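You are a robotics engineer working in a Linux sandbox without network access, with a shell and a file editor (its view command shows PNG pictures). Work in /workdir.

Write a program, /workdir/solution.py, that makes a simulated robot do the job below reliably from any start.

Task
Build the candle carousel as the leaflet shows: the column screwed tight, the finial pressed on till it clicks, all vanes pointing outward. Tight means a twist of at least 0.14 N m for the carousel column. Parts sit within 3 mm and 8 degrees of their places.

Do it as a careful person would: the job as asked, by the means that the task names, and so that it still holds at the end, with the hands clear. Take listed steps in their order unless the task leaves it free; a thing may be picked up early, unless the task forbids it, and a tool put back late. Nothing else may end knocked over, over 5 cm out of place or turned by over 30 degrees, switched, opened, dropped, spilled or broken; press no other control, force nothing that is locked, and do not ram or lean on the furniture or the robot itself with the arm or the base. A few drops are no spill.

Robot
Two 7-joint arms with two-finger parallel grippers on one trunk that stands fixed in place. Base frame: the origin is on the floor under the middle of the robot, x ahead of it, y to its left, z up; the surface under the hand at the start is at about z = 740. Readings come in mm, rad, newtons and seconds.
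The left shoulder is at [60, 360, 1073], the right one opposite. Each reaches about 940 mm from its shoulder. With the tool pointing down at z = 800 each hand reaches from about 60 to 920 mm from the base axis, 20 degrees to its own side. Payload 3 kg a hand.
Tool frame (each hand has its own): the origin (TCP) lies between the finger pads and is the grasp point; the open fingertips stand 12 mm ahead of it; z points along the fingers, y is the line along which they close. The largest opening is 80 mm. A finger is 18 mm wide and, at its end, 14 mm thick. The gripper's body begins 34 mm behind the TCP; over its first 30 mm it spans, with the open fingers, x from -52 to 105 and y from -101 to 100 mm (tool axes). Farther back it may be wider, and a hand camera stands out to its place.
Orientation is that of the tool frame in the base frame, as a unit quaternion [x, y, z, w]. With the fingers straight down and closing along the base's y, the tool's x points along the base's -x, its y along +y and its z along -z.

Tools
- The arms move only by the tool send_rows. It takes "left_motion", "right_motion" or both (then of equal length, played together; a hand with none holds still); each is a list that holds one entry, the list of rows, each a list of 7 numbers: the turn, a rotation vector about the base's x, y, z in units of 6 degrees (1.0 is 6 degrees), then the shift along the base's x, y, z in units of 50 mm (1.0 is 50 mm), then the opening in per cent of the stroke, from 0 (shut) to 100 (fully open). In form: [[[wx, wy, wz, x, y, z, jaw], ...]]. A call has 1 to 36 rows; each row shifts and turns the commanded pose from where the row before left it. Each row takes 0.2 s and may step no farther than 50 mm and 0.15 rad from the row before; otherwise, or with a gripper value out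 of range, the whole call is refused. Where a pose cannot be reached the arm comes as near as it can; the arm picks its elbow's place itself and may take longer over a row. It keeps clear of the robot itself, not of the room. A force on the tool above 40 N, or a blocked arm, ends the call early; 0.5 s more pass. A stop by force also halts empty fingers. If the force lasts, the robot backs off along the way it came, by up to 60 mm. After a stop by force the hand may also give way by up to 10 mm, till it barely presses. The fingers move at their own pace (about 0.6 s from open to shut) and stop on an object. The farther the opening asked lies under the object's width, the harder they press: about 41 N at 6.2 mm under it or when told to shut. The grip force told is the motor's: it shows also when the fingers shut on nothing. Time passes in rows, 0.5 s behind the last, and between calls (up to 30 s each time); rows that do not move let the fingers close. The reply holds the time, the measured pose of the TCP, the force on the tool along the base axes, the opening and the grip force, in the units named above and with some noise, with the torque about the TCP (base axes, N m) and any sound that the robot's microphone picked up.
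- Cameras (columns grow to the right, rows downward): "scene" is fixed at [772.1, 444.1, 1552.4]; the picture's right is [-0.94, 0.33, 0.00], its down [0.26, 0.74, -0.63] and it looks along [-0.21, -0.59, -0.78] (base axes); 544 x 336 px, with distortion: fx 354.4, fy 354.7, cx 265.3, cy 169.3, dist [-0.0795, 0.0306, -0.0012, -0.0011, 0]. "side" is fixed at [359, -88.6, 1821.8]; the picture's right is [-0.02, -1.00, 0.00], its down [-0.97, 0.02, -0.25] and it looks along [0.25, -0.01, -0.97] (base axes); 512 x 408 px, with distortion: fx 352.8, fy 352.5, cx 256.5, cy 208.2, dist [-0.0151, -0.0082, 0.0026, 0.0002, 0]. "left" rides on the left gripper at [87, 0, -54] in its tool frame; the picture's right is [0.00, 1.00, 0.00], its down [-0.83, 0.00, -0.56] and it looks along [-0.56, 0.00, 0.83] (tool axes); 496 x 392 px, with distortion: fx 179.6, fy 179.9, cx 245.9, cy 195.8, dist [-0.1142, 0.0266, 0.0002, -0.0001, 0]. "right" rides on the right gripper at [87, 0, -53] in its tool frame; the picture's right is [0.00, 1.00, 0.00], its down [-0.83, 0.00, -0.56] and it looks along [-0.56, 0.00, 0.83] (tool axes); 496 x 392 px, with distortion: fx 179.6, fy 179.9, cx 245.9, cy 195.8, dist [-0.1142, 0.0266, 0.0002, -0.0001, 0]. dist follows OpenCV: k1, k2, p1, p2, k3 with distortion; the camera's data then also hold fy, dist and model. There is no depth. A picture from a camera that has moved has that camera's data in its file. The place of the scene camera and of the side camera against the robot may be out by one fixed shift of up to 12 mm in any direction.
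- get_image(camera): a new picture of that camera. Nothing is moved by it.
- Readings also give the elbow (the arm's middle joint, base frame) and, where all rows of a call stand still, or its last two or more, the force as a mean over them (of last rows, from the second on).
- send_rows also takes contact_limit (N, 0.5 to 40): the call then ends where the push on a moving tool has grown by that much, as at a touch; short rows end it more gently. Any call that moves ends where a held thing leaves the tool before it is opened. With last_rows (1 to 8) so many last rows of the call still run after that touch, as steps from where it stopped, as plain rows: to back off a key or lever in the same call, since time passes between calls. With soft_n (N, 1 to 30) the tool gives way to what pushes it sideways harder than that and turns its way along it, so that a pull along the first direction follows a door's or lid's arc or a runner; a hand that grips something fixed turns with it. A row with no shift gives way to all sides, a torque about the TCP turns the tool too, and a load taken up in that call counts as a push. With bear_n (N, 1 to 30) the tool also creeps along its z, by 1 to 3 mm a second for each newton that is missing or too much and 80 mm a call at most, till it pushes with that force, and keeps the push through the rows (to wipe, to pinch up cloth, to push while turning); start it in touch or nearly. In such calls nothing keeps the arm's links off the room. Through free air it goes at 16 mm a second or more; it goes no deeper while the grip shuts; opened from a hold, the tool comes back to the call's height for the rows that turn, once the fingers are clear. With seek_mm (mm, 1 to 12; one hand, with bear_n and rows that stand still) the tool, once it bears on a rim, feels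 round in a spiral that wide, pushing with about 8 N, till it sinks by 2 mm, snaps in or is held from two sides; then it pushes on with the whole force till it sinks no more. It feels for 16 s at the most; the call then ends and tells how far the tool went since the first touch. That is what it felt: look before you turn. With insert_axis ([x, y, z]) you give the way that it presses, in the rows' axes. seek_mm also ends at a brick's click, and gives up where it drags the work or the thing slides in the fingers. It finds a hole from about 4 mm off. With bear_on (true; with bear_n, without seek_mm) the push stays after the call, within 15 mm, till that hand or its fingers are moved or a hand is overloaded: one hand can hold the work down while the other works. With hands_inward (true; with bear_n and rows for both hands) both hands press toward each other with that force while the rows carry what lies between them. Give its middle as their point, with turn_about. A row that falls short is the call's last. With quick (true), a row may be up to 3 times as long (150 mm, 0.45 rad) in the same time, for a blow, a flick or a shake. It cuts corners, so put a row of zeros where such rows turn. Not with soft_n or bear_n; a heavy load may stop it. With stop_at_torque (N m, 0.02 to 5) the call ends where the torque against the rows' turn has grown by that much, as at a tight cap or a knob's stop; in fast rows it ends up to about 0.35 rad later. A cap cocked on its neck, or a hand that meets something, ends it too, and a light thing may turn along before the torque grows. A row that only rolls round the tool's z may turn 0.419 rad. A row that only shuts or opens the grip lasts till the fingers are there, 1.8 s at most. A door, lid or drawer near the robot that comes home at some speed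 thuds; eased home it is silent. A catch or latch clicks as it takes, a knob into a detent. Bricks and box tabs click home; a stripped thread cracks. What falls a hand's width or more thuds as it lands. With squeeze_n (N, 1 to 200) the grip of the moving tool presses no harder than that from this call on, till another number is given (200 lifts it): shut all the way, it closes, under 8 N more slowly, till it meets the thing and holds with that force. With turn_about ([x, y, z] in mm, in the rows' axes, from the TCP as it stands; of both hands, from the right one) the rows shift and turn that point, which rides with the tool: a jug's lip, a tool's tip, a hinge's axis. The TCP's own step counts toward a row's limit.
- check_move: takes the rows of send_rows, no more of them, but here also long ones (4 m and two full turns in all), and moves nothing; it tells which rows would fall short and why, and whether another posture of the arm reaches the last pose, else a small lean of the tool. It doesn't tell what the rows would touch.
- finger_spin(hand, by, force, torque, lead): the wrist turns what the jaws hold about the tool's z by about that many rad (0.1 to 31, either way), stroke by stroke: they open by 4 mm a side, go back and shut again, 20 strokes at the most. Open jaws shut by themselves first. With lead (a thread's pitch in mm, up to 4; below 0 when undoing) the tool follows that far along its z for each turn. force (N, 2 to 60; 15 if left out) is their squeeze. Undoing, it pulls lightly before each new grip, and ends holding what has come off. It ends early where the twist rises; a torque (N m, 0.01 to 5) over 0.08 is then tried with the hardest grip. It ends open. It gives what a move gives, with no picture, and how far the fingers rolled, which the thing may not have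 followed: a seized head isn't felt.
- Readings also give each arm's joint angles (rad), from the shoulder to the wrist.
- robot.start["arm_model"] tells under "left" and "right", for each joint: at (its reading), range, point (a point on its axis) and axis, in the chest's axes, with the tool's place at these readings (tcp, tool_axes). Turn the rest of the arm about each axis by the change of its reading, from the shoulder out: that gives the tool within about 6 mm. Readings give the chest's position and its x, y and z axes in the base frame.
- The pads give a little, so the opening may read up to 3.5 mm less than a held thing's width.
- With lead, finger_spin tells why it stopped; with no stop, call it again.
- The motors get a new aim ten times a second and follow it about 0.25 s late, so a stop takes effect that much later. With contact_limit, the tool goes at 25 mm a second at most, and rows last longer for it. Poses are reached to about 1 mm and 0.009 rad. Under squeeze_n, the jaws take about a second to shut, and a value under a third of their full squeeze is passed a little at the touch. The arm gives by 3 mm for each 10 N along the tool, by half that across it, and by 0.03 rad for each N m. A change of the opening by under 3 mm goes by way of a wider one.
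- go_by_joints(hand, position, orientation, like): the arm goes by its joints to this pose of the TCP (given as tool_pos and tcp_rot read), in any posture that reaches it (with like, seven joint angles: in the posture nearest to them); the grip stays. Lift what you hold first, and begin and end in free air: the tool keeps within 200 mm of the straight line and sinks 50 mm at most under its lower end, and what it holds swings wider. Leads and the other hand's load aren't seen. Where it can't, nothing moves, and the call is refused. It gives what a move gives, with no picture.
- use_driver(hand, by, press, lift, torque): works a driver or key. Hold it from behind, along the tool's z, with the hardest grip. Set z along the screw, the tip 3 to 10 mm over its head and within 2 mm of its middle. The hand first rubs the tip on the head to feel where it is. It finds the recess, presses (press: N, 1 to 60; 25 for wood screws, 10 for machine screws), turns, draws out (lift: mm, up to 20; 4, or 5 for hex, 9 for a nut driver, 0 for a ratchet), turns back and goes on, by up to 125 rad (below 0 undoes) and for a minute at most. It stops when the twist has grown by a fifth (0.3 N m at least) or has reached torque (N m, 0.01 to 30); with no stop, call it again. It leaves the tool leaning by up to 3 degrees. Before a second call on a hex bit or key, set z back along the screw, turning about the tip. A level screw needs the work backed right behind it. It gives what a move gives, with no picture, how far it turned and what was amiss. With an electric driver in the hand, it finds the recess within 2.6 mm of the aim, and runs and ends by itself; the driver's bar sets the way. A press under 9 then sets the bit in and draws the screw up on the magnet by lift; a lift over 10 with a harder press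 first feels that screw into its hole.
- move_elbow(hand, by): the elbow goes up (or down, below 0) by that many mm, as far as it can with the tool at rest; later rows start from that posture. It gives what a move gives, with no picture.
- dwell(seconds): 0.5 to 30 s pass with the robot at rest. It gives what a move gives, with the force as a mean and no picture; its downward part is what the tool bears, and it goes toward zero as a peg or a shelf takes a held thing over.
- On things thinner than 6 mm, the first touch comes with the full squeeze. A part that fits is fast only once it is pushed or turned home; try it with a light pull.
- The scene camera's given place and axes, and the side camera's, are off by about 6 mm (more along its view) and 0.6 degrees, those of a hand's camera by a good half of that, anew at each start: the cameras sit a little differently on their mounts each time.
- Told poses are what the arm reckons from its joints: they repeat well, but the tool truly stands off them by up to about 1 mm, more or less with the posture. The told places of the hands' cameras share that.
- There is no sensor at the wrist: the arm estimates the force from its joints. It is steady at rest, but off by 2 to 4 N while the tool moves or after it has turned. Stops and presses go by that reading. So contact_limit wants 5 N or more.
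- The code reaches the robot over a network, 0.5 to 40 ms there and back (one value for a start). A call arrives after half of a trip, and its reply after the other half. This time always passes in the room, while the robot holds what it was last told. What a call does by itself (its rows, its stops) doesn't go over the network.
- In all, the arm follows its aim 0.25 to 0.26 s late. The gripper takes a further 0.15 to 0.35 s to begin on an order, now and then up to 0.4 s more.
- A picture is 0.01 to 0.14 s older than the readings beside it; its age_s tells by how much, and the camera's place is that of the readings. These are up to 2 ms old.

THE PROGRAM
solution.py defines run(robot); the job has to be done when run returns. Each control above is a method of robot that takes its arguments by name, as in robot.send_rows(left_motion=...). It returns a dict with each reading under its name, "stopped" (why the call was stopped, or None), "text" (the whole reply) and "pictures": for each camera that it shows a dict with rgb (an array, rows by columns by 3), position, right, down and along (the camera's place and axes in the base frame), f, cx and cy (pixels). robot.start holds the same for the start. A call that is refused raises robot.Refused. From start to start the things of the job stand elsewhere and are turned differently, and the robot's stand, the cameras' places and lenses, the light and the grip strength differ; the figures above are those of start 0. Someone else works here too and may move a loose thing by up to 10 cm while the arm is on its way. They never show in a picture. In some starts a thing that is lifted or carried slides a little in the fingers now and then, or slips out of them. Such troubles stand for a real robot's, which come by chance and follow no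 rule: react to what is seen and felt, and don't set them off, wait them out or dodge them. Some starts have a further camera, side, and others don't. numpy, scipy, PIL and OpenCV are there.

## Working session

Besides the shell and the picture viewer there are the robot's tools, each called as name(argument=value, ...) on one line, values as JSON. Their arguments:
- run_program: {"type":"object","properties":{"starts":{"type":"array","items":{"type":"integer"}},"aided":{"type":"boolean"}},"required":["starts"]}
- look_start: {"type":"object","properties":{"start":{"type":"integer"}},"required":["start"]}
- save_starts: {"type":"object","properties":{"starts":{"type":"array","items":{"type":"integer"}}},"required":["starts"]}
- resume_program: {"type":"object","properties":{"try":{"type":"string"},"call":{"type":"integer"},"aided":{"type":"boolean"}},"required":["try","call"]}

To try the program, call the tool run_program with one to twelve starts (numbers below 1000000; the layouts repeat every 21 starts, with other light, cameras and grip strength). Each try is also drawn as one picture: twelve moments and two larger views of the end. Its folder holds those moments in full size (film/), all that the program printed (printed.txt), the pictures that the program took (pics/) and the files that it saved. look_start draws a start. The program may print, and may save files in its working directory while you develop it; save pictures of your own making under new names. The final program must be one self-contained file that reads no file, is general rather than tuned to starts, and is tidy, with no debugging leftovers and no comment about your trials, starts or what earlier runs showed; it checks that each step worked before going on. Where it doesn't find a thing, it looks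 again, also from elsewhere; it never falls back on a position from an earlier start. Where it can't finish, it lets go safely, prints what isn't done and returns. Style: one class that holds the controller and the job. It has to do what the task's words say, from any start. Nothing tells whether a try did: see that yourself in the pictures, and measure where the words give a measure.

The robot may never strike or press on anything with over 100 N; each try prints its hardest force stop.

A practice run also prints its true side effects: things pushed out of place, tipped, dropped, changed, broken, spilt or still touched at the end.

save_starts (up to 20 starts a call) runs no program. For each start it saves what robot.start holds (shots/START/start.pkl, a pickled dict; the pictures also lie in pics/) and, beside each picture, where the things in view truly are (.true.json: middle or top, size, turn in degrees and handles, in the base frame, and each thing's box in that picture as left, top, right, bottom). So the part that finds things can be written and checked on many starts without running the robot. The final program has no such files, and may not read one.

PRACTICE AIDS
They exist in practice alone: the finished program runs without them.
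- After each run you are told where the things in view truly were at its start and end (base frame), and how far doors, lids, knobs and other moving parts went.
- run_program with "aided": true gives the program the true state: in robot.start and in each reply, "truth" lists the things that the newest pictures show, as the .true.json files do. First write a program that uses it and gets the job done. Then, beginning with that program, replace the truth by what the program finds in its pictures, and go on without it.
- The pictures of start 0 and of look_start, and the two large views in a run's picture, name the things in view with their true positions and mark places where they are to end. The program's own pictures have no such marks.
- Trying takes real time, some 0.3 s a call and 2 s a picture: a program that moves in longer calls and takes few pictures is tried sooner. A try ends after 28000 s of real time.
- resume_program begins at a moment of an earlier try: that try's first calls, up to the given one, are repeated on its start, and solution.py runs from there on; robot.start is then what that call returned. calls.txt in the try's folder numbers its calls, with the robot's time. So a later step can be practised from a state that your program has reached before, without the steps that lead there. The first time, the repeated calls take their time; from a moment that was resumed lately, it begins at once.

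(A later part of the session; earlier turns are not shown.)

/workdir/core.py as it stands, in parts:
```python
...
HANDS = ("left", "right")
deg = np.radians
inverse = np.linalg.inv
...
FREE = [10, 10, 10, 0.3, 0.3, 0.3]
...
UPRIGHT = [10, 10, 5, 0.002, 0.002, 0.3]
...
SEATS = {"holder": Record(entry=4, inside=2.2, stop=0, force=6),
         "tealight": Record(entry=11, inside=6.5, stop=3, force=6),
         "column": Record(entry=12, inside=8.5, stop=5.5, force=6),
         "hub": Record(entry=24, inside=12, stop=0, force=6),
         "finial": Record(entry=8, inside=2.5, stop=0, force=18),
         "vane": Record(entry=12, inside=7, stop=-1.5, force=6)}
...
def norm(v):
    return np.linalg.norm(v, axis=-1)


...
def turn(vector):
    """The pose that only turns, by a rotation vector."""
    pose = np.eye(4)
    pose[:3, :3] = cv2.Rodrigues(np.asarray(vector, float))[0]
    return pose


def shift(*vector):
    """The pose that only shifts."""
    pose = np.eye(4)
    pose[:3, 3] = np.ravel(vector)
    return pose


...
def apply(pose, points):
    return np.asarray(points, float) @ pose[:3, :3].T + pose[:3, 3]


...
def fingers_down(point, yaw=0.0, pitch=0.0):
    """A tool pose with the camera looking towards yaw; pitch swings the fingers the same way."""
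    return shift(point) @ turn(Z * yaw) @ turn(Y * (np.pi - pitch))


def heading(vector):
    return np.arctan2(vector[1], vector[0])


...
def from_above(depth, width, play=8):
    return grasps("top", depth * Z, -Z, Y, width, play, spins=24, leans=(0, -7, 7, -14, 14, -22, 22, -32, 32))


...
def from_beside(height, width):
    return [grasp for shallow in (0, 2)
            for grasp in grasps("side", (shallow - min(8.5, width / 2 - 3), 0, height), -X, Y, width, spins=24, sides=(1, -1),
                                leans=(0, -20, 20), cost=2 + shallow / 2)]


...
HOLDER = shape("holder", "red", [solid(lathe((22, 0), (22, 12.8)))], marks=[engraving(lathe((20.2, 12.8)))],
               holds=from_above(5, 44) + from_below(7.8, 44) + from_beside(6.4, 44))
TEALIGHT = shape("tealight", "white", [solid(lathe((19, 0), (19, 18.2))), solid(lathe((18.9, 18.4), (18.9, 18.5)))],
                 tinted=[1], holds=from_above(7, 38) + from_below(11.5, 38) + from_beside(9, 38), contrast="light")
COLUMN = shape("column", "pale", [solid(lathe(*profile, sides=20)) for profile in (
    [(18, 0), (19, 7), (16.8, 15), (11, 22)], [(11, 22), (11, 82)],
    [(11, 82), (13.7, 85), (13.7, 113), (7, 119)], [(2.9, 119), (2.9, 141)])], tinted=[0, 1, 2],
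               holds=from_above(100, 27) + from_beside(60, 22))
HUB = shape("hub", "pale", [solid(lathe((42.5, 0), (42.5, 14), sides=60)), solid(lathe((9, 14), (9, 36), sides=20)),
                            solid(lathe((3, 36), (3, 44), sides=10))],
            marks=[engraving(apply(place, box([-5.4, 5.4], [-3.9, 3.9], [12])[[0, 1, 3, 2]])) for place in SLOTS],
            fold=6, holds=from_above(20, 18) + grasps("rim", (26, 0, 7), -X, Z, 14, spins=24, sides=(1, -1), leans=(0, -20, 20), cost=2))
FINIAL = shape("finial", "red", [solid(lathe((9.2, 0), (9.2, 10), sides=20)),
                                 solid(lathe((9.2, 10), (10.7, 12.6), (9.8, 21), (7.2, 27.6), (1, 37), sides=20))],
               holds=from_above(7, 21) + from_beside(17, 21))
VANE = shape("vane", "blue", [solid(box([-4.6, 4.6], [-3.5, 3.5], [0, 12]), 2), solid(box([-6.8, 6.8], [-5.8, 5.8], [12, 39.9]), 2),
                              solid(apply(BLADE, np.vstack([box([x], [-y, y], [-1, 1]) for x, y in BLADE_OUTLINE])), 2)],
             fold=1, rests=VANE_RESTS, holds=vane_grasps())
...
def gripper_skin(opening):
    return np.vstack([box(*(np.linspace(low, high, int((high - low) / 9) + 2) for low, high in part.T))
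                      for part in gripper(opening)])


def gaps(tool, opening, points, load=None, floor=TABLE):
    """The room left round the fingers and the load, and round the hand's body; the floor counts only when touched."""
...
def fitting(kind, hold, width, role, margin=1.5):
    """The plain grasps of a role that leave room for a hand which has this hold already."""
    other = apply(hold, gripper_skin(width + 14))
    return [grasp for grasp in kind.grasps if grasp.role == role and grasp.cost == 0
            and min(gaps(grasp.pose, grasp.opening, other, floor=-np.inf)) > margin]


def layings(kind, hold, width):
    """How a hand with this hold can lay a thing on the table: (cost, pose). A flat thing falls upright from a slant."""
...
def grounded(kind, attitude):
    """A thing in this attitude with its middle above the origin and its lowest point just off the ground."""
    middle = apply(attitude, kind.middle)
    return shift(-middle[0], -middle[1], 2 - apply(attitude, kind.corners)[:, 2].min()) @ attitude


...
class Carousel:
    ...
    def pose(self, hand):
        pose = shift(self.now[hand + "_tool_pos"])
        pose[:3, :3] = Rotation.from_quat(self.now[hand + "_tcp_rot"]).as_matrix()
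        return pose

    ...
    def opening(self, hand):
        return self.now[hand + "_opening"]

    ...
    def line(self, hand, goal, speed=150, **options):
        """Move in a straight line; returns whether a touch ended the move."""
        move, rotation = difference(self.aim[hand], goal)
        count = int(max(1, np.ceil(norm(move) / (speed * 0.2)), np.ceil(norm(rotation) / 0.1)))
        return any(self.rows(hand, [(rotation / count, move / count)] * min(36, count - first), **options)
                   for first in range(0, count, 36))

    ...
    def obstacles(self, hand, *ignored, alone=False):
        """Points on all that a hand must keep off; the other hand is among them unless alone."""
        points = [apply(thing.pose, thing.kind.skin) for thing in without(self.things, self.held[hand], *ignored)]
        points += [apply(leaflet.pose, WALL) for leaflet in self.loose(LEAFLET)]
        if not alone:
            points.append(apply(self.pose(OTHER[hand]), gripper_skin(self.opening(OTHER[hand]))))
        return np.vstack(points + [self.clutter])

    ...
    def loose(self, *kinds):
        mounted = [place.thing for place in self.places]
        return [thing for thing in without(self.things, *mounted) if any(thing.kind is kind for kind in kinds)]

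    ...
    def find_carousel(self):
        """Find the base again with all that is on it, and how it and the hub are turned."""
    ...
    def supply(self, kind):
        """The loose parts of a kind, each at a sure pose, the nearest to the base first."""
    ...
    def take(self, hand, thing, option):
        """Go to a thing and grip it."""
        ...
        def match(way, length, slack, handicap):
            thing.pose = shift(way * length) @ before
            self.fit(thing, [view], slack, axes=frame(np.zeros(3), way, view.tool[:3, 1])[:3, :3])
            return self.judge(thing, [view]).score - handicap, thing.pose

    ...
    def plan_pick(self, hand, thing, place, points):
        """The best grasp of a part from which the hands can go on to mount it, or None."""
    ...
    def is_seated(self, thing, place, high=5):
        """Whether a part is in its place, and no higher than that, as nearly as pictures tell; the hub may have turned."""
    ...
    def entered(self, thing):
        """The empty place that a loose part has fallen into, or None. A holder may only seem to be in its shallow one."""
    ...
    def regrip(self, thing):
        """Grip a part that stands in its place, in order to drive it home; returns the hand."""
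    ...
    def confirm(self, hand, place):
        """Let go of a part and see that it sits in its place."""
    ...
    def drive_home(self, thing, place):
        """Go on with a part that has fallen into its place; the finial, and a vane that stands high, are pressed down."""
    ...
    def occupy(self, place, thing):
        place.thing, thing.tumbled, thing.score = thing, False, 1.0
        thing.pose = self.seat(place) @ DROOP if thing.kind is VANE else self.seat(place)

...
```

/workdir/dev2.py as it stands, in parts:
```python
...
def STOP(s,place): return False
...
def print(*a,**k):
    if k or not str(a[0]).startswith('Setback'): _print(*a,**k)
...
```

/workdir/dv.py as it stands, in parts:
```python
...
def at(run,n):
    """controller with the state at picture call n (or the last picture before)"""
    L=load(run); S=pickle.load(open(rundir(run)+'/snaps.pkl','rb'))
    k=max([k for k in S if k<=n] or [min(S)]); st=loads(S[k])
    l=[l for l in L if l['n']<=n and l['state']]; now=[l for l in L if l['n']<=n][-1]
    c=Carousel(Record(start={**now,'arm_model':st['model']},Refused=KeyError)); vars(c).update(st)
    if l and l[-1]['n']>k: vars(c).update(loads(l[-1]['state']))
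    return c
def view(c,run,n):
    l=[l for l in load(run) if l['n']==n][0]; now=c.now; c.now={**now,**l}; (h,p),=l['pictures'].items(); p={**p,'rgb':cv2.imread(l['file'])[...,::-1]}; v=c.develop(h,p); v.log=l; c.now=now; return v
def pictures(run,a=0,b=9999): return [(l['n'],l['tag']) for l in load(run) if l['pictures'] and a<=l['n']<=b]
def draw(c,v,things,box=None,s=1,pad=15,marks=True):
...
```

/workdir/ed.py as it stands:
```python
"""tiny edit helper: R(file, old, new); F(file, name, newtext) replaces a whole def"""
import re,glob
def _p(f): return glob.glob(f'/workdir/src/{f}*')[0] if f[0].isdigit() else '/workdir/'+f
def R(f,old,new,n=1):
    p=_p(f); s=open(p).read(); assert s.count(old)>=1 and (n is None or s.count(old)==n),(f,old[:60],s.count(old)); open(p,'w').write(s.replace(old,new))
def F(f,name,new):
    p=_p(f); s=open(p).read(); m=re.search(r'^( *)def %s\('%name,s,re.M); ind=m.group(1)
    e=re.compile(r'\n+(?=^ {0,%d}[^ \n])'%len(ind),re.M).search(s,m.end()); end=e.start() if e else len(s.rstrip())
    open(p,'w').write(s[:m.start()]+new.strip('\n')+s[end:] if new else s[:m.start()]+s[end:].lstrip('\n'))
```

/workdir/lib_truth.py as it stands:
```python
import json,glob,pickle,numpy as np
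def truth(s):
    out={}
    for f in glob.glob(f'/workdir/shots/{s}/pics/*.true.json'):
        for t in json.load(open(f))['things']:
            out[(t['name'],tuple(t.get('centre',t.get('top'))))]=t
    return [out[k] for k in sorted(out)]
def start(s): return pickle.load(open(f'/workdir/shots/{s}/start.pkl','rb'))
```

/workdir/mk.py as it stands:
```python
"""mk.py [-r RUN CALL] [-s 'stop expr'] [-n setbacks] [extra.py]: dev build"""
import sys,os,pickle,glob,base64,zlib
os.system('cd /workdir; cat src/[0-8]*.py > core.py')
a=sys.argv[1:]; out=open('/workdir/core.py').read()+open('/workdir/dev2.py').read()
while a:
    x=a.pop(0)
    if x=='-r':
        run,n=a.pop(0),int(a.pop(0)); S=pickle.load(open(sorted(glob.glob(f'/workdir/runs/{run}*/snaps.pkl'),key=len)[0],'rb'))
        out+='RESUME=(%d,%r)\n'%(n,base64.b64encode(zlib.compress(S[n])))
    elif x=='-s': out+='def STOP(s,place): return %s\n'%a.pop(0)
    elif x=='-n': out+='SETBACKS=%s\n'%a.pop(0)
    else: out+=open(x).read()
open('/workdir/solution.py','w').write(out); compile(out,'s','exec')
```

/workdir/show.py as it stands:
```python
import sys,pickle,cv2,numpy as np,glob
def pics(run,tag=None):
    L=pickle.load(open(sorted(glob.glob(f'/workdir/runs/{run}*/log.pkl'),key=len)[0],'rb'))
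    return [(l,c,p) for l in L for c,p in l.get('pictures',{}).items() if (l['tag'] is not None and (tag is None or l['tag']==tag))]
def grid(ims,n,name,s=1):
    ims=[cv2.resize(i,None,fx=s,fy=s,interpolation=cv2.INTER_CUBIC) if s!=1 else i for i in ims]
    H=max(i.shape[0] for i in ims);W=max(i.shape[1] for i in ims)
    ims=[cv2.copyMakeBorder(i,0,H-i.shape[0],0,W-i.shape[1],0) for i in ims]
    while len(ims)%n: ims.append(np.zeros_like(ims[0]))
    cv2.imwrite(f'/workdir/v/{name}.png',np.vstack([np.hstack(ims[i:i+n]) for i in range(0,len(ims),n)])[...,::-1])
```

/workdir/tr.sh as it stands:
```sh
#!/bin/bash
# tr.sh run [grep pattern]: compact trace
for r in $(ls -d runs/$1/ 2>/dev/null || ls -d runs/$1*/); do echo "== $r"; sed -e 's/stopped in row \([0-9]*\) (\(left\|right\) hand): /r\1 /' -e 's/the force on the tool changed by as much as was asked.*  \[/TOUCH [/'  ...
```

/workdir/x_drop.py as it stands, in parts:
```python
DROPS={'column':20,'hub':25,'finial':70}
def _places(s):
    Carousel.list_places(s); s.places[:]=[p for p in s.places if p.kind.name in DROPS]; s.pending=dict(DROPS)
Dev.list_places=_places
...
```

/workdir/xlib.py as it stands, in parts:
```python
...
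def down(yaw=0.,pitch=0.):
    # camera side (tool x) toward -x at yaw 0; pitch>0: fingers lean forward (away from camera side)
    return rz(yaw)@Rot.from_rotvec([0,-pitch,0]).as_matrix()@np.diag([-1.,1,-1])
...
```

```bash
cd /workdir; ./tr.sh 024_start19 "SETBACK|DROPPED|take|->|pass_on|put_down|set_aside|hold|!" 130 | awk '$1>230' | uniq -f2 | head -40; for s in 4 8 12 25 1; do ./tr.sh 024_start$s "SETBACK|take|->|put_down|LIFTED|aside|drag" 110 | grep -v injected | cut -c1-4,10- | head -22; done
```

```text
== runs/024_start19/
 239 316 take right hub[521 -275 762] ('top', 0.0, 1, 0)0.9
 251 336 DROPPED
 251 336 SETBACK injected drop
 259 351 -> hub[491 79 762] 2 0.77 err [-0.6 0. -0.2] tilt 0/0
 260 355 take right hub[491 79 762] ('top', 0.0, 1, 0)0.3
 277 376 hold right 0.74 op 16.9 off [0. 0.1 0.4] [0. 0. -0.] err [-0.4 0.2 -0.1] tilt 0/0
 282 382 hold right 0.69 op 16.9 off [-0. 0.1 0.3] [0.1 0.1 0. ] err [0.3 -0.8 -0.2] tilt 0/0
 287 386 take right finial[604 -298 758] ('top', 0.0, 1, 0)0.7
 300 414 DROPPED
 300 414 SETBACK injected drop
 308 428 -> finial[559 122 749] 2 T 0.94 err [-0.6 0. -0.9] tilt 90/90
 308 428 take left finial[559 122 749] ('side', 2.0, -1, 20)4.7
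 329 452 hold left 0.47 op 19.3 off [-1. -0. 0.3] [-0. 0.1 0. ] err [0.3 -0.4 -1. ] tilt 0/1
 329 452 SETBACK the hub isn't where it was
 330 454 put_down left
 330 454 SETBACK there is no place to put the finial down
 331 454 put_down left
 331 454 SETBACK there is no place to put the finial down
 332 456 put_down left
 332 456 SETBACK there is no place to put the finial down
 333 456 put_down left
 333 456 SETBACK there is no place to put the finial down
 334 457 put_down left
 334 457 SETBACK there is no place to put the finial down
 335 458 put_down left
 335 458 SETBACK there is no place to put the finial down
 336 459 put_down left
 336 459 SETBACK there is no place to put the finial down
 337 460 put_down left
 337 460 SETBACK there is no place to put the finial down
== r24_start4/
  16ake right column[532 -348 799] ('top', 0.0, 1, 0)1.5
  37> column[478 120 754] 3 T 0.72 err [0. -0.6 -2.5] tilt 94/93
  38ake right column[478 120 754] ('side', 2.0, -1, 0)3.1
  55ake left column[510 83 819] ('top', 0.0, 1, 0)1.2
  70SETBACK the column can't be brought to its place
  71put_down left
  79-> column[510 102 797] 2 0.73 err [-0.9 -0.4 -3.2] tilt 0/0
  80take right column[510 102 797] ('top', 0.0, 1, 0)0.9
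 238take right hub[626 -365 762] ('top', 0.0, 1, 0)0.3
 257-> hub[482 34 762] 2 0.87 err [-0.3 -1.2 -0.1] tilt 0/0
 257take right hub[482 34 762] ('top', 0.0, 1, 0)0.3
 284take right finial[472 -366 759] ('top', 0.0, 1, 0)1.7
 303-> finial[546 5 759] 2 0.84 err [-0.2 0.1 0.5] tilt 0/0
 303take right finial[546 5 759] ('top', 0.0, 1, 0)0.3
== r24_start8/
  16ake right column[431 -222 799] ('top', 0.0, 1, 0)2.3
  35> column[527 92 755] 2 T 0.80 err [0.2 -0.5 -1.2] tilt 94/93
  35ake left column[527 92 755] ('side', 2.0, -1, 0)2.9
  51ake right column[510 117 819] ('top', 0.0, 1, 0)1.5
 199take right hub[619 -285 762] ('top', 0.0, 1, 0)0.4
 220-> hub[493 110 762] 2 0.86 err [-0.3 -0.2 -0.1] tilt 0/0
 221take right hub[493 110 762] ('top', 0.0, 1, 0)0.3
 244take right finial[499 -364 758] ('top', 0.0, 1, 0)1.4
 265-> finial[481 -17 750] 2 T 0.94 err [0.1 -0.2 -0.1] tilt 90/90
 265take left finial[481 -17 750] ('side', 2.0, -1, 20)4.8
== r24_start12/
  17ake right column[570 -464 799] ('top', 0.0, 1, 0)1.3
  36> column[528 98 755] 2 T 0.76 err [-0.6 0.6 -2. ] tilt 94/93
  36ake left column[528 98 755] ('side', 2.0, -1, 0)2.9
  52ake right column[510 148 820] ('top', 0.0, 1, 0)1.5
 198take right hub[623 -298 762] ('top', 0.0, 1, 0)0.3
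 219-> hub[504 139 762] 2 0.79 err [-0.6 0.2 -0.1] tilt 0/0
 220take right hub[504 139 762] ('top', 0.0, 1, 0)0.3
 249take right finial[563 -530 758] ('top', 0.0, 1, 0)0.7
 252SETBACK the finial isn't where it was
 259-> finial[583 -481 759] 2 0.97 err [-0.8 0.1 0.5] tilt 0/0
 259take right finial[583 -481 759] ('top', 0.0, 1, 0)0.8
 280-> finial[530 176 750] 2 T 0.96 err [-0.3 1. 0. ] tilt 89/90
 281take right finial[530 176 750] ('side', 2.0, -1, 20)4.7
 304SETBACK the fingers don't get round the finial
 329-> finial[529 175 752] 2 T 0.87 err [-0.7 -0. 1.8] tilt 100/90
 329take left finial[529 175 752] ('side', 2.0, -1, 20)5.5
 365SETBACK the finial isn't seen in its place
 370-> base[652 -123 751] 2 0.90 err [-0.4 -0.2 -0.5] tilt 0/0
 380-> finial[682 -140 906] 4 T 0.70 err [-1.3 1.4 1.7] tilt 57/92
 380take right finial[682 -140 906] ('side', 2.0, -1, 20)4.2
 387SETBACK the finial isn't where it was
== r24_start25/
  16ake right column[533 -348 799] ('top', 0.0, 1, 0)1.5
  38> column[479 177 757] 3 T 0.71 err [1.1 -0.2 0.2] tilt 95/93
  39ake right column[479 177 757] ('side', 2.0, -1, 0)3.2
  56ake left column[510 73 820] ('top', 0.0, 1, 0)1.2
  71SETBACK the column can't be brought to its place
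  72put_down left
  80-> column[510 90 798] 2 0.82 err [0.5 -0.1 -1.7] tilt 0/0
  81take right column[510 90 798] ('top', 0.0, 1, 0)0.9
 220take right hub[628 -366 762] ('top', 0.0, 1, 0)0.4
 241-> hub[491 90 762] 2 0.79 err [0. 0.3 0. ] tilt 0/0
 242take right hub[491 90 762] ('top', 0.0, 1, 0)0.3
 271take right finial[473 -366 758] ('top', 0.0, 1, 0)1.7
 291-> finial[533 -28 751] 2 T 0.96 err [1.5 0.3 1.4] tilt 90/90
 292take left finial[533 -28 751] ('side', 2.0, -1, 20)5.0
 326SETBACK the finial isn't seen in its place
 332-> base[689 -201 753] 2 0.95 err [0.8 -1.1 0.6] tilt 0/0
== r24_start1/
  16ake right column[486 -522 799] ('top', 0.0, 1, 0)1.6
  36> column[427 169 754] 2 T 0.75 err [0.5 -0.7 -2.5] tilt 93/93
  37ake right column[427 169 754] ('side', 2.0, -1, 0)3.2
  54ake left column[460 153 855] ('top', 0.0, 1, 0)1.4
 193take left hub[399 -229 761] ('top', 0.0, 1, 0)0.2
 213-> hub[383 130 760] 2 T 0.83 err [-0.9 0.3 -2.4] tilt 0/0
 214take right hub[383 130 760] ('top', 0.0, 1, 0)0.4
 246take right finial[598 -580 758] ('top', 0.0, 1, 0)0.5
 269-> finial[480 112 749] 3 T 0.83 err [0.1 0.1 -0.8] tilt 89/90
 269take left finial[480 112 749] ('side', 2.0, -1, 20)5.1
```

```bash
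cd /workdir && ./tr.sh 024_start19 . 140 | awk '$1>=322 && $1<=329'; ./tr.sh 024_start12 . 140 | awk '$1>=281 && $1<=366'|grep -v settled| head -50; ./tr.sh 024_start25 . 140 | awk '$1>=310 && $1<=333'; python3 - <<'E'
from dv import *
ims=[]
for run,a,b in (('024_start19',322,329),('024_start25',321,326)):
    P=pictures(run,a,b); print(P)
    for n,_ in P[:3]:
        c=at(run,n); v=view(c,run,n); ims.append(draw(c,v,[t for t in c.things if t.kind in (HUB,FINIAL)][:2],box=[100,70,396,330],s=1.6))
grid(ims,3,'a')
E
```

```text
 329 452 hold left 0.47 op 19.3 off [-1. -0. 0.3] [-0. 0.1 0. ] err [0.3 -0.4 -1. ] tilt 0/1
 329 452 MISSED hub 3 0.34/0.39 moved [0. 0. 0.] err [0.6 0.3 -0.6] tilt 0/0
 329 452 SETBACK the hub isn't where it was
 281 368 take right finial[530 176 750] ('side', 2.0, -1, 20)4.7
 287 377 locate finial 2 0.74/0.75 moved [0.3 1.4 -0.2] err [0. 2.3 -0.2] tilt 106/90
 291 382 locate finial 3 0.69/0.56 moved [-0.1 -0.2 0.8] err [-0.1 2.1 0.6] tilt 106/90
 295 385 locate finial 2 0.77/0.76 moved [0. -0.2 -0.6] err [-0. 2. 0.] tilt 114/90
 299 390 locate finial 3 0.82/0.67 moved [0. -0.9 -0.5] err [-0. 1.1 -0.4] tilt 108/90
 301 392 locate finial 4 0.83/0.70 moved [-0. -0.2 -0.2] err [-0. 0.9 -0.6] tilt 106/90
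 303 392 locate finial 5 0.80/0.70 moved [-0.1 -0.1 0.2] err [-0.1 0.7 -0.4] tilt 105/90
 304 394 SETBACK the fingers don't get round the finial
 307 400 survey
 324 428 finial[529 168 758] 0.67
 324 428 mount finial
 324 428 search finial[529 168 758]
 329 445 -> finial[529 175 752] 2 T 0.87 err [-0.7 -0. 1.8] tilt 100/90
 329 445 take left finial[529 175 752] ('side', 2.0, -1, 20)5.5
 336 455 locate finial 3 0.66/0.65 moved [0.8 2.4 -3. ] err [0.1 2.4 -1.2] tilt 114/90
 340 460 locate finial 4 0.63/0.51 moved [0. -0. 0.7] err [0.1 2.4 -0.5] tilt 114/90
 342 464 insert left finial
 351 474 hold left 0.44 op 19.2 off [-1.1 -0. 0. ] [0. -0.1 0. ] err [1.1 1. 1.9] tilt 0/24
 351 474 locate hub 3 0.58/0.59 moved [1. 0.6 0.1] err [1. 0.8 -0.5] tilt 0/0
 356 480 pressed True short [1.2 -0.2 18.6] z 928.2 F [-0.9, 0.1, 2.9]
 357 480 hold left 0.42 op 19.2 off [-1.1 -0. 0. ] [-0. -0.1 -0. ] err [0.2 0.6 1.7] tilt 0/24
 358 483 pressed False short [1.7 -3. 8.6] z 916.5 F [3.3, -2.9, 15.8]
 359 483 hold left 0.10 op 19.6 off [-1.1 -0. 0. ] [-0. -0.1 -0. ] err [-0.3 2.8 -8. ] tilt 1/1
 359 483 confirm left finial
 365 488 MISSED finial 2 0.01/0.01 moved [0. 0. 0.] err [-30. 18.9 31. ] tilt 0/92
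 365 488 SETBACK the finial isn't seen in its place
 365 488 find_carousel
 365 488 search base[652 -123 751]
 313 430 hold left 0.34 op 19.3 off [-0.1 -0. -0.1] [-0. -0.9 0. ] err [0.2 1.4 1.1] tilt 0/9
 313 430 locate hub 3 0.60/0.74 moved [0.4 -0.4 0.1] err [0.2 -1. 0.6] tilt 0/0
 316 435 settled [0.1 -0.2 -0.3]
 317 437 pressed True short [0.8 -0.2 15.4] z 926.1 F [-0.1, -0.2, 0.2]
 318 437 hold left 0.35 op 19.3 off [-0.1 -0. -0.1] [0. -0.9 0. ] err [-0. 1. 0.6] tilt 1/5
 319 439 pressed False short [-0.3 -0.4 5.7] z 914.7 F [-0.3, 0.2, 11.9]
 320 439 hold left 0.23 op 19.6 off [-0.1 -0. -0.1] [0. -0.9 0. ] err [-0.1 1.8 -2.8] tilt 1/10
 320 439 confirm left finial
 326 444 MISSED finial 2 0.40/0.36 moved [0. 0. 0.] err [1.2 -0.8 -0.9] tilt 0/0
 326 444 SETBACK the finial isn't seen in its place
 326 444 find_carousel
 326 444 search base[689 -201 753]
 332 458 -> base[689 -201 753] 2 0.95 err [0.8 -1.1 0.6] tilt 0/0
 332 458 locate base 2 0.95/0.97 moved [0. -0. 0.] err [0.8 -1.1 0.6] tilt 0/0
 332 458 locate hub 2 0.80/0.81 moved [0.1 -0.2 -0.2] err [1.2 -1.3 0.4] tilt 0/0
 332 458 locate finial 2 0.67/0.79 moved [-0.4 0.7 0. ] err [0.6 -0.5 -1. ] tilt 0/0
 333 463 end, wall 450
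[(324, 'mount/insert'), (326, 'mount/insert'), (328, 'mount/insert'), (329, 'mount/insert')]
[(324, 'mount/confirm'), (326, 'mount/confirm')]
```

View /workdir/v/a.png

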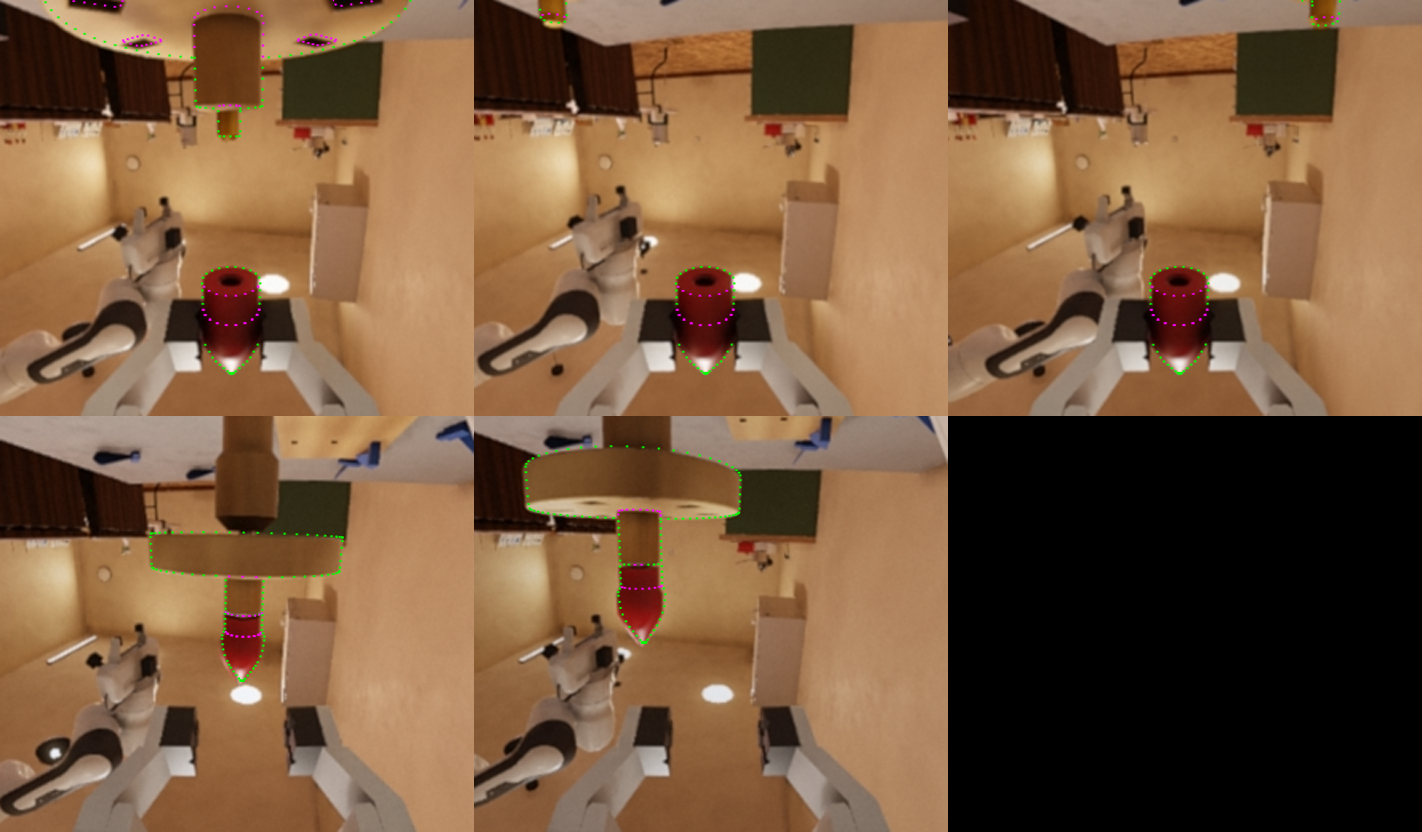

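```bash
cd /workdir && python3 - <<'E'
from ed import *
R('06','def from_beside(height, width):','def from_beside(height, width, leans=(0, -20, 20)):')
R('06','leans=(0, -20, 20), cost=2 + shallow / 2)]','leans=leans, cost=2 + shallow / 2)]')
R('06','from_beside(17, 21))','from_beside(6, 18.4, leans=(0, -33, 33, -40, 40)), falls=[90])')
R('06','from_beside(60, 22))','from_beside(60, 22), falls=[93])')
R('06','from_beside(6.4, 44))','from_beside(6.4, 44), falls=[90, 180])')
R('06','from_beside(9, 38), contrast','from_beside(9, 38), falls=[90, 180], contrast')
R('06','''rests=(np.eye(4),), holds=(), contrast=None):
    """A kind of thing. It looks the same fold times in a turn about its z (0: always)."""''','''rests=(np.eye(4),), falls=(), holds=(), contrast=None):
    """A kind of thing. It looks the same fold times in a turn about its z (0: always).

    rests are its usual poses on the table; falls are the tilts, in degrees, at which it may lie after a fall.
    """''')
R('06','''    size = norm(np.ptp(coloured, axis=0))
''','''    size = norm(np.ptp(coloured, axis=0))
    falls = [shift(0, 0, -apply(fall, corners)[:, 2].min()) @ fall for fall in (turn(-Y * deg(tilt)) for tilt in falls)]
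''')
R('06','fold=fold, rests=rests,','fold=fold, rests=rests, lies=[*rests, *falls],')
R('20','''        for rest in kind.rests:
            attitude = turn(Z * heading(match.pose[:3, 0])) @ rest
''','''        for rest in kind.lies:
            (a, b), (c, d) = match.pose[:2, :3] @ rest[:2, :3].T
            attitude = turn(Z * np.arctan2(c - b, a + d)) @ rest
''')
R('40','''            return UPRIGHT if thing.kind.fold != 1 and thing.pose[2, 2] > 0.9999 else FREE
''','''            level = any(abs(thing.pose[2, 2] - rest[2, 2]) < 1e-3 for rest in thing.kind.lies)
            return LEVEL if level and thing.kind is not VANE else FREE
''')
for f in ('02','20','40','60'): R(f,'UPRIGHT','LEVEL',None)
R('60','''return [] if role == "top" or kind is FINIAL else ["top"]''','''return [] if role == "top" else ["top"]''')
R('50','''        ways = layings(thing.kind, thing.hold, self.opening(hand)) + [(5, grounded(thing.kind, thing.pose))]
''','''        ways = layings(thing.kind, thing.hold, self.opening(hand))
        ways += [(5, grounded(thing.kind, pose)) for pose in (thing.pose, fingers_down(0 * Z) @ inverse(thing.hold))]
''')
# the click
R('50','''        self.take(hand, thing, option)
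        gripped, rack''','''        self.take(hand, thing, option)
        self.clicked &= thing.kind is not FINIAL
        gripped, rack''')
R('10','''        self.sounds += str(reply.get("heard") or "")
''','''        self.clicked |= "snap" in str(reply.get("heard"))
''')
R('10','''        self.sounds = ""
''','')
R('10','''        self.tight = False
''','''        self.tight = False
        self.clicked = False
''')
R('60','''            self.sounds = ""
''','')
R('60','''                if "snap" in self.sounds:''','''                if thing.kind is FINIAL and self.clicked:''')
F('60','drive_home','''
    def press_home(self, place):
        """Grip a part that stands in its place, but isn't home, and press it down."""
        hand = self.regrip(place.thing)
        self.line(hand, shift(0, 0, -15) @ self.aim[hand], 12, contact_limit=SEATS[place.kind.name].force + 7)
        self.confirm(hand, place)

    def adopt(self, thing, place):
        """Go on with a part that has fallen into its place."""
        if thing.kind is VANE and not self.is_seated(thing, place, high=6):
            place.thing = thing
            self.press_home(place)
        else:
            self.occupy(place, thing)
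            self.find_carousel()
''')
R('60','''        parts = self.supply(place.kind)
        for thing in parts:
            if entered := self.entered(thing):
                return self.drive_home(thing, entered)''','''        if place.kind is VANE and not self.clicked and self.presses < 3:
            self.presses += 1
            return self.press_home(next(place for place in self.places if place.kind is FINIAL))
        parts = self.supply(place.kind)
        for thing in parts:
            if entered := self.entered(thing):
                return self.adopt(thing, entered)''')
R('10','''        self.clicked = False
''','''        self.clicked = False
        self.presses = 0
''')
R('60','''+ ["tightening"] * (not self.tight)
''','''
        undone += ["tightening the column"] * (not self.tight) + ["the finial's click"] * (not self.clicked)
''')
R('60','''if not place.thing] 
''','''if not place.thing]
''')
R('dev2.py',"'busy','streak')","'busy','streak','clicked','presses')")
E
grep -n "press_home\|adopt" src/*.py; python3 - <<'E'
import re
s=open('/workdir/x_drop.py').read()
s=s.replace("DROPS={'column':20,'hub':25,'finial':70}","DROPS={'finial':75}")
s=s.replace("if p.kind.name in DROPS]","if p.kind.name not in ('holder','tealight')]")
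s+="def STOP(s,place): return place.kind is VANE and s.clicked\n"
open('/workdir/x_drop.py','w').write(s)
E
python3 mk.py -n 8 x_drop.py; python3 - <<'E'
from dv import *
for k in (FINIAL,HOLDER,TEALIGHT,COLUMN):
    seen={}
    for g in k.grasps:
        if g.role!='top' and g.family not in seen: seen[g.family]=len(fitting(k,g.pose,g.width,'top',3.5))
    print(k.name,{f[:4]:n for f,n in seen.items() if n})
E
```

```text
src/60_job.py:274:    def press_home(self, place):
src/60_job.py:280:    def adopt(self, thing, place):
src/60_job.py:284:            self.press_home(place)
src/60_job.py:297:            return self.press_home(next(place for place in self.places if place.kind is FINIAL))
src/60_job.py:301:                return self.adopt(thing, entered)
finial {('side', 2.0, -1, -33): 2, ('side', 2.0, -1, -40): 2, ('side', 3.0, -1, -33): 2, ('side', 3.0, -1, -40): 2}
holder {('bottom', 2, 1, 0): 14, ('bottom', 2, 1, -14): 14, ('bottom', 2, 1, 14): 14}
tealight {('bottom', 2, 1, 0): 10, ('bottom', 2, 1, -14): 10, ('bottom', 2, 1, 14): 10}
column {('side', 2.0, 1, 20): 9, ('side', 2.0, -1, 0): 24, ('side', 2.0, -1, -20): 24, ('side', 2.0, -1, 20): 1, ('side', 3.0, 1, 20): 9, ('side', 3.0, -1, 0): 24, ('side', 3.0, -1, -20): 24, ('side', 3.0, -1, 20): 1}
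```

```bash
cd /workdir && python3 - <<'E'
from ed import *
R('60','''    def press_home(self, place):''','''    def press_home(self, thing, place):''')
R('60','''        hand = self.regrip(place.thing)
        self.line(hand, shift(0, 0, -15) @ self.aim[hand], 12, contact_limit=SEATS[place.kind.name].force + 7)
''','''        hand = self.regrip(thing)
        self.line(hand, shift(0, 0, -15) @ self.aim[hand], 12, contact_limit=SEATS[place.kind.name].force + 7)
        self.occupy(place, thing)
''')
R('60','''            place.thing = thing
            self.press_home(place)''','''            self.press_home(thing, place)''')
R('60','''            return self.press_home(next(place for place in self.places if place.kind is FINIAL))''','''            top = next(place for place in self.places if place.kind is FINIAL)
            return self.press_home(top.thing, top)''')
E
python3 mk.py -n 8 x_drop.py; python3 - <<'E'
from dv import *
c=at('024_start19',308); t=c.loose(FINIAL)[0]; pl=[p for p in c.places if p.kind is FINIAL][0]; c.streak=0
for yaw in range(0,360,60):
    t.pose=shift(540,80,740)@turn(Z*deg(yaw))@FINIAL.lies[1]
    print(yaw,[(h,o.grasp.family[:4],round(o.total,1)) for h in HANDS if (o:=c.plan_pick(h,t,pl,c.obstacles(h,alone=True)))])
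E
```

```text
0 []
60 []
120 []
180 []
240 []
300 []
```

```bash
cd /workdir && python3 - <<'E'
from dv import *
P=shift(540,80,740)@FINIAL.lies[1]; print(P)
for g in FINIAL.grasps:
    T=P@g.pose
    if g.role=='side' and abs(T[2,1])<.01 and T[2,2]<0:
        print(g.family[:4],'toolz',T[:3,2],'x up',round(T[2,0],2),'tcp',g.pose[:3,3],'gaps',np.round(gaps(T,g.opening,apply(P,FINIAL.skin)),1),len(fitting(FINIAL,g.pose,g.width,'top',3.5)),len(fitting(FINIAL,g.pose,g.width,'top',0)))
E
```

```text
[[  0.    0.   -1.  540. ]
 [  0.    1.    0.   80. ]
 [  1.    0.    0.  750.7]
 [  0.    0.    0.    1. ]]
('side', 2.0, 1, 0) toolz [-0.  0. -1.] x up 0.0 tcp [5.8 0.  6. ] gaps [ 6.8 26.2] 0 0
('side', 2.0, 1, -33) toolz [ 0.54  0.   -0.84] x up -0.54 tcp [8.77 0.   7.09] gaps [  6.8 -14.5] 0 0
('side', 2.0, 1, 33) toolz [-0.54  0.   -0.84] x up 0.54 tcp [8.77 0.   4.91] gaps [ 6.8 28.2] 0 0
('side', 2.0, 1, -40) toolz [ 0.64  0.   -0.77] x up -0.64 tcp [8.78 0.   7.29] gaps [  6.8 -27.3] 0 0
('side', 2.0, 1, 40) toolz [-0.64  0.   -0.77] x up 0.64 tcp [8.78 0.   4.71] gaps [ 6.8 27.8] 0 0
('side', 2.0, -1, 0) toolz [-0.  0. -1.] x up -0.0 tcp [5.8 0.  6. ] gaps [ 6.8 26.2] 0 0
('side', 2.0, -1, -33) toolz [-0.54  0.   -0.84] x up -0.54 tcp [8.77 0.   4.91] gaps [  6.8 -14.5] 2 6
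('side', 2.0, -1, 33) toolz [ 0.54  0.   -0.84] x up 0.54 tcp [8.77 0.   7.09] gaps [ 6.8 21.2] 0 0
('side', 2.0, -1, -40) toolz [-0.64  0.   -0.77] x up -0.64 tcp [8.78 0.   4.71] gaps [  6.8 -27.3] 2 6
('side', 2.0, -1, 40) toolz [ 0.64  0.   -0.77] x up 0.64 tcp [8.78 0.   7.29] gaps [ 6.8 17.9] 0 0
('side', 3.0, 1, 0) toolz [-0.  0. -1.] x up 0.0 tcp [7.8 0.  6. ] gaps [ 6.8 28.2] 0 0
('side', 3.0, 1, -33) toolz [ 0.54  0.   -0.84] x up -0.54 tcp [10.77  0.    7.09] gaps [  6.8 -12.5] 0 0
('side', 3.0, 1, 33) toolz [-0.54  0.   -0.84] x up 0.54 tcp [10.77  0.    4.91] gaps [ 6.8 29.8] 0 0
('side', 3.0, 1, -40) toolz [ 0.64  0.   -0.77] x up -0.64 tcp [10.78  0.    7.29] gaps [  6.8 -25.3] 0 0
('side', 3.0, 1, 40) toolz [-0.64  0.   -0.77] x up 0.64 tcp [10.78  0.    4.71] gaps [ 6.8 29.4] 0 0
('side', 3.0, -1, 0) toolz [-0.  0. -1.] x up -0.0 tcp [7.8 0.  6. ] gaps [ 6.8 28.2] 0 0
('side', 3.0, -1, -33) toolz [-0.54  0.   -0.84] x up -0.54 tcp [10.77  0.    4.91] gaps [  6.8 -12.5] 2 6
('side', 3.0, -1, 33) toolz [ 0.54  0.   -0.84] x up 0.54 tcp [10.77  0.    7.09] gaps [ 6.8 22.8] 0 0
('side', 3.0, -1, -40) toolz [-0.64  0.   -0.77] x up -0.64 tcp [10.78  0.    4.71] gaps [  6.8 -25.3] 2 6
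('side', 3.0, -1, 40) toolz [ 0.64  0.   -0.77] x up 0.64 tcp [10.78  0.    7.29] gaps [ 6.8 19.4] 0 0
```

```bash
cd /workdir && python3 - <<'E'
from dv import *
for h in (3,4,6):
 for lean in (20,33,40):
  g=[g for g in from_beside(h,18.4,leans=(lean,)) if g.family[2]==1][0]
  other=apply(g.pose,gripper_skin(g.width+14))
  for d in (7,10,12):
    R={}
    for t in from_above(d,21,play=6):
        m=min(gaps(t.pose,t.opening,other,floor=-np.inf))
        if m>2: R.setdefault(t.family[3],[]).append((round(np.degrees(heading(t.pose[:3,1]))),round(m,1)))
    if R: print(h,lean,d,{k:(len(v),max(v,key=lambda p:p[1])) for k,v in R.items()})
E
```

```text
3 20 10 {-32: (2, (150, np.float64(2.6))), 32: (2, (-150, np.float64(2.6)))}
3 20 12 {-32: (4, (150, np.float64(3.6))), 32: (4, (-150, np.float64(3.6)))}
3 33 7 {-32: (2, (150, np.float64(2.2))), 32: (2, (-150, np.float64(2.2)))}
3 33 10 {-22: (2, (150, np.float64(2.1))), -32: (2, (150, np.float64(4.2))), 22: (2, (-150, np.float64(2.1))), 32: (2, (-150, np.float64(4.2)))}
3 33 12 {-14: (2, (150, np.float64(2.8))), -22: (2, (150, np.float64(3.1))), -32: (2, (150, np.float64(5.3))), 14: (2, (-150, np.float64(2.8))), 22: (2, (-150, np.float64(3.1))), 32: (2, (-150, np.float64(5.3)))}
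3 40 7 {-32: (4, (150, np.float64(2.8))), 32: (4, (-150, np.float64(2.8)))}
3 40 10 {-22: (2, (150, np.float64(2.5))), -32: (4, (165, np.float64(4.8))), 32: (4, (-165, np.float64(4.8))), 22: (2, (-150, np.float64(2.5)))}
3 40 12 {-14: (2, (150, np.float64(2.3))), -22: (2, (150, np.float64(3.8))), -32: (4, (165, np.float64(6.5))), 32: (4, (-165, np.float64(6.5))), 14: (2, (-150, np.float64(2.3))), 22: (2, (-150, np.float64(3.8)))}
4 20 10 {-32: (2, (150, np.float64(2.0))), 32: (2, (-150, np.float64(2.0)))}
4 20 12 {-32: (2, (150, np.float64(3.1))), 32: (2, (-150, np.float64(3.1)))}
4 33 10 {-32: (2, (150, np.float64(3.7))), 32: (2, (-150, np.float64(3.7)))}
4 33 12 {-14: (2, (150, np.float64(2.5))), -22: (2, (150, np.float64(2.5))), -32: (2, (150, np.float64(4.7))), 14: (2, (-150, np.float64(2.5))), 22: (2, (-150, np.float64(2.5))), 32: (2, (-150, np.float64(4.7)))}
4 40 7 {-32: (2, (150, np.float64(2.3))), 32: (2, (-150, np.float64(2.3)))}
4 40 10 {-32: (4, (165, np.float64(4.0))), 32: (4, (-165, np.float64(4.0)))}
4 40 12 {-14: (2, (150, np.float64(2.0))), -22: (2, (150, np.float64(3.4))), -32: (4, (165, np.float64(5.7))), 32: (4, (-165, np.float64(5.7))), 14: (2, (-150, np.float64(2.0))), 22: (2, (-150, np.float64(3.4)))}
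6 20 12 {-32: (2, (150, np.float64(2.0))), 32: (2, (-150, np.float64(2.0)))}
6 33 10 {-32: (2, (150, np.float64(2.2))), 32: (2, (-150, np.float64(2.2)))}
6 33 12 {-32: (2, (150, np.float64(3.7))), 32: (2, (-150, np.float64(3.7)))}
6 40 10 {-32: (4, (150, np.float64(2.8))), 32: (4, (-150, np.float64(2.8)))}
6 40 12 {-32: (4, (165, np.float64(4.0))), 32: (4, (-165, np.float64(4.0)))}
```

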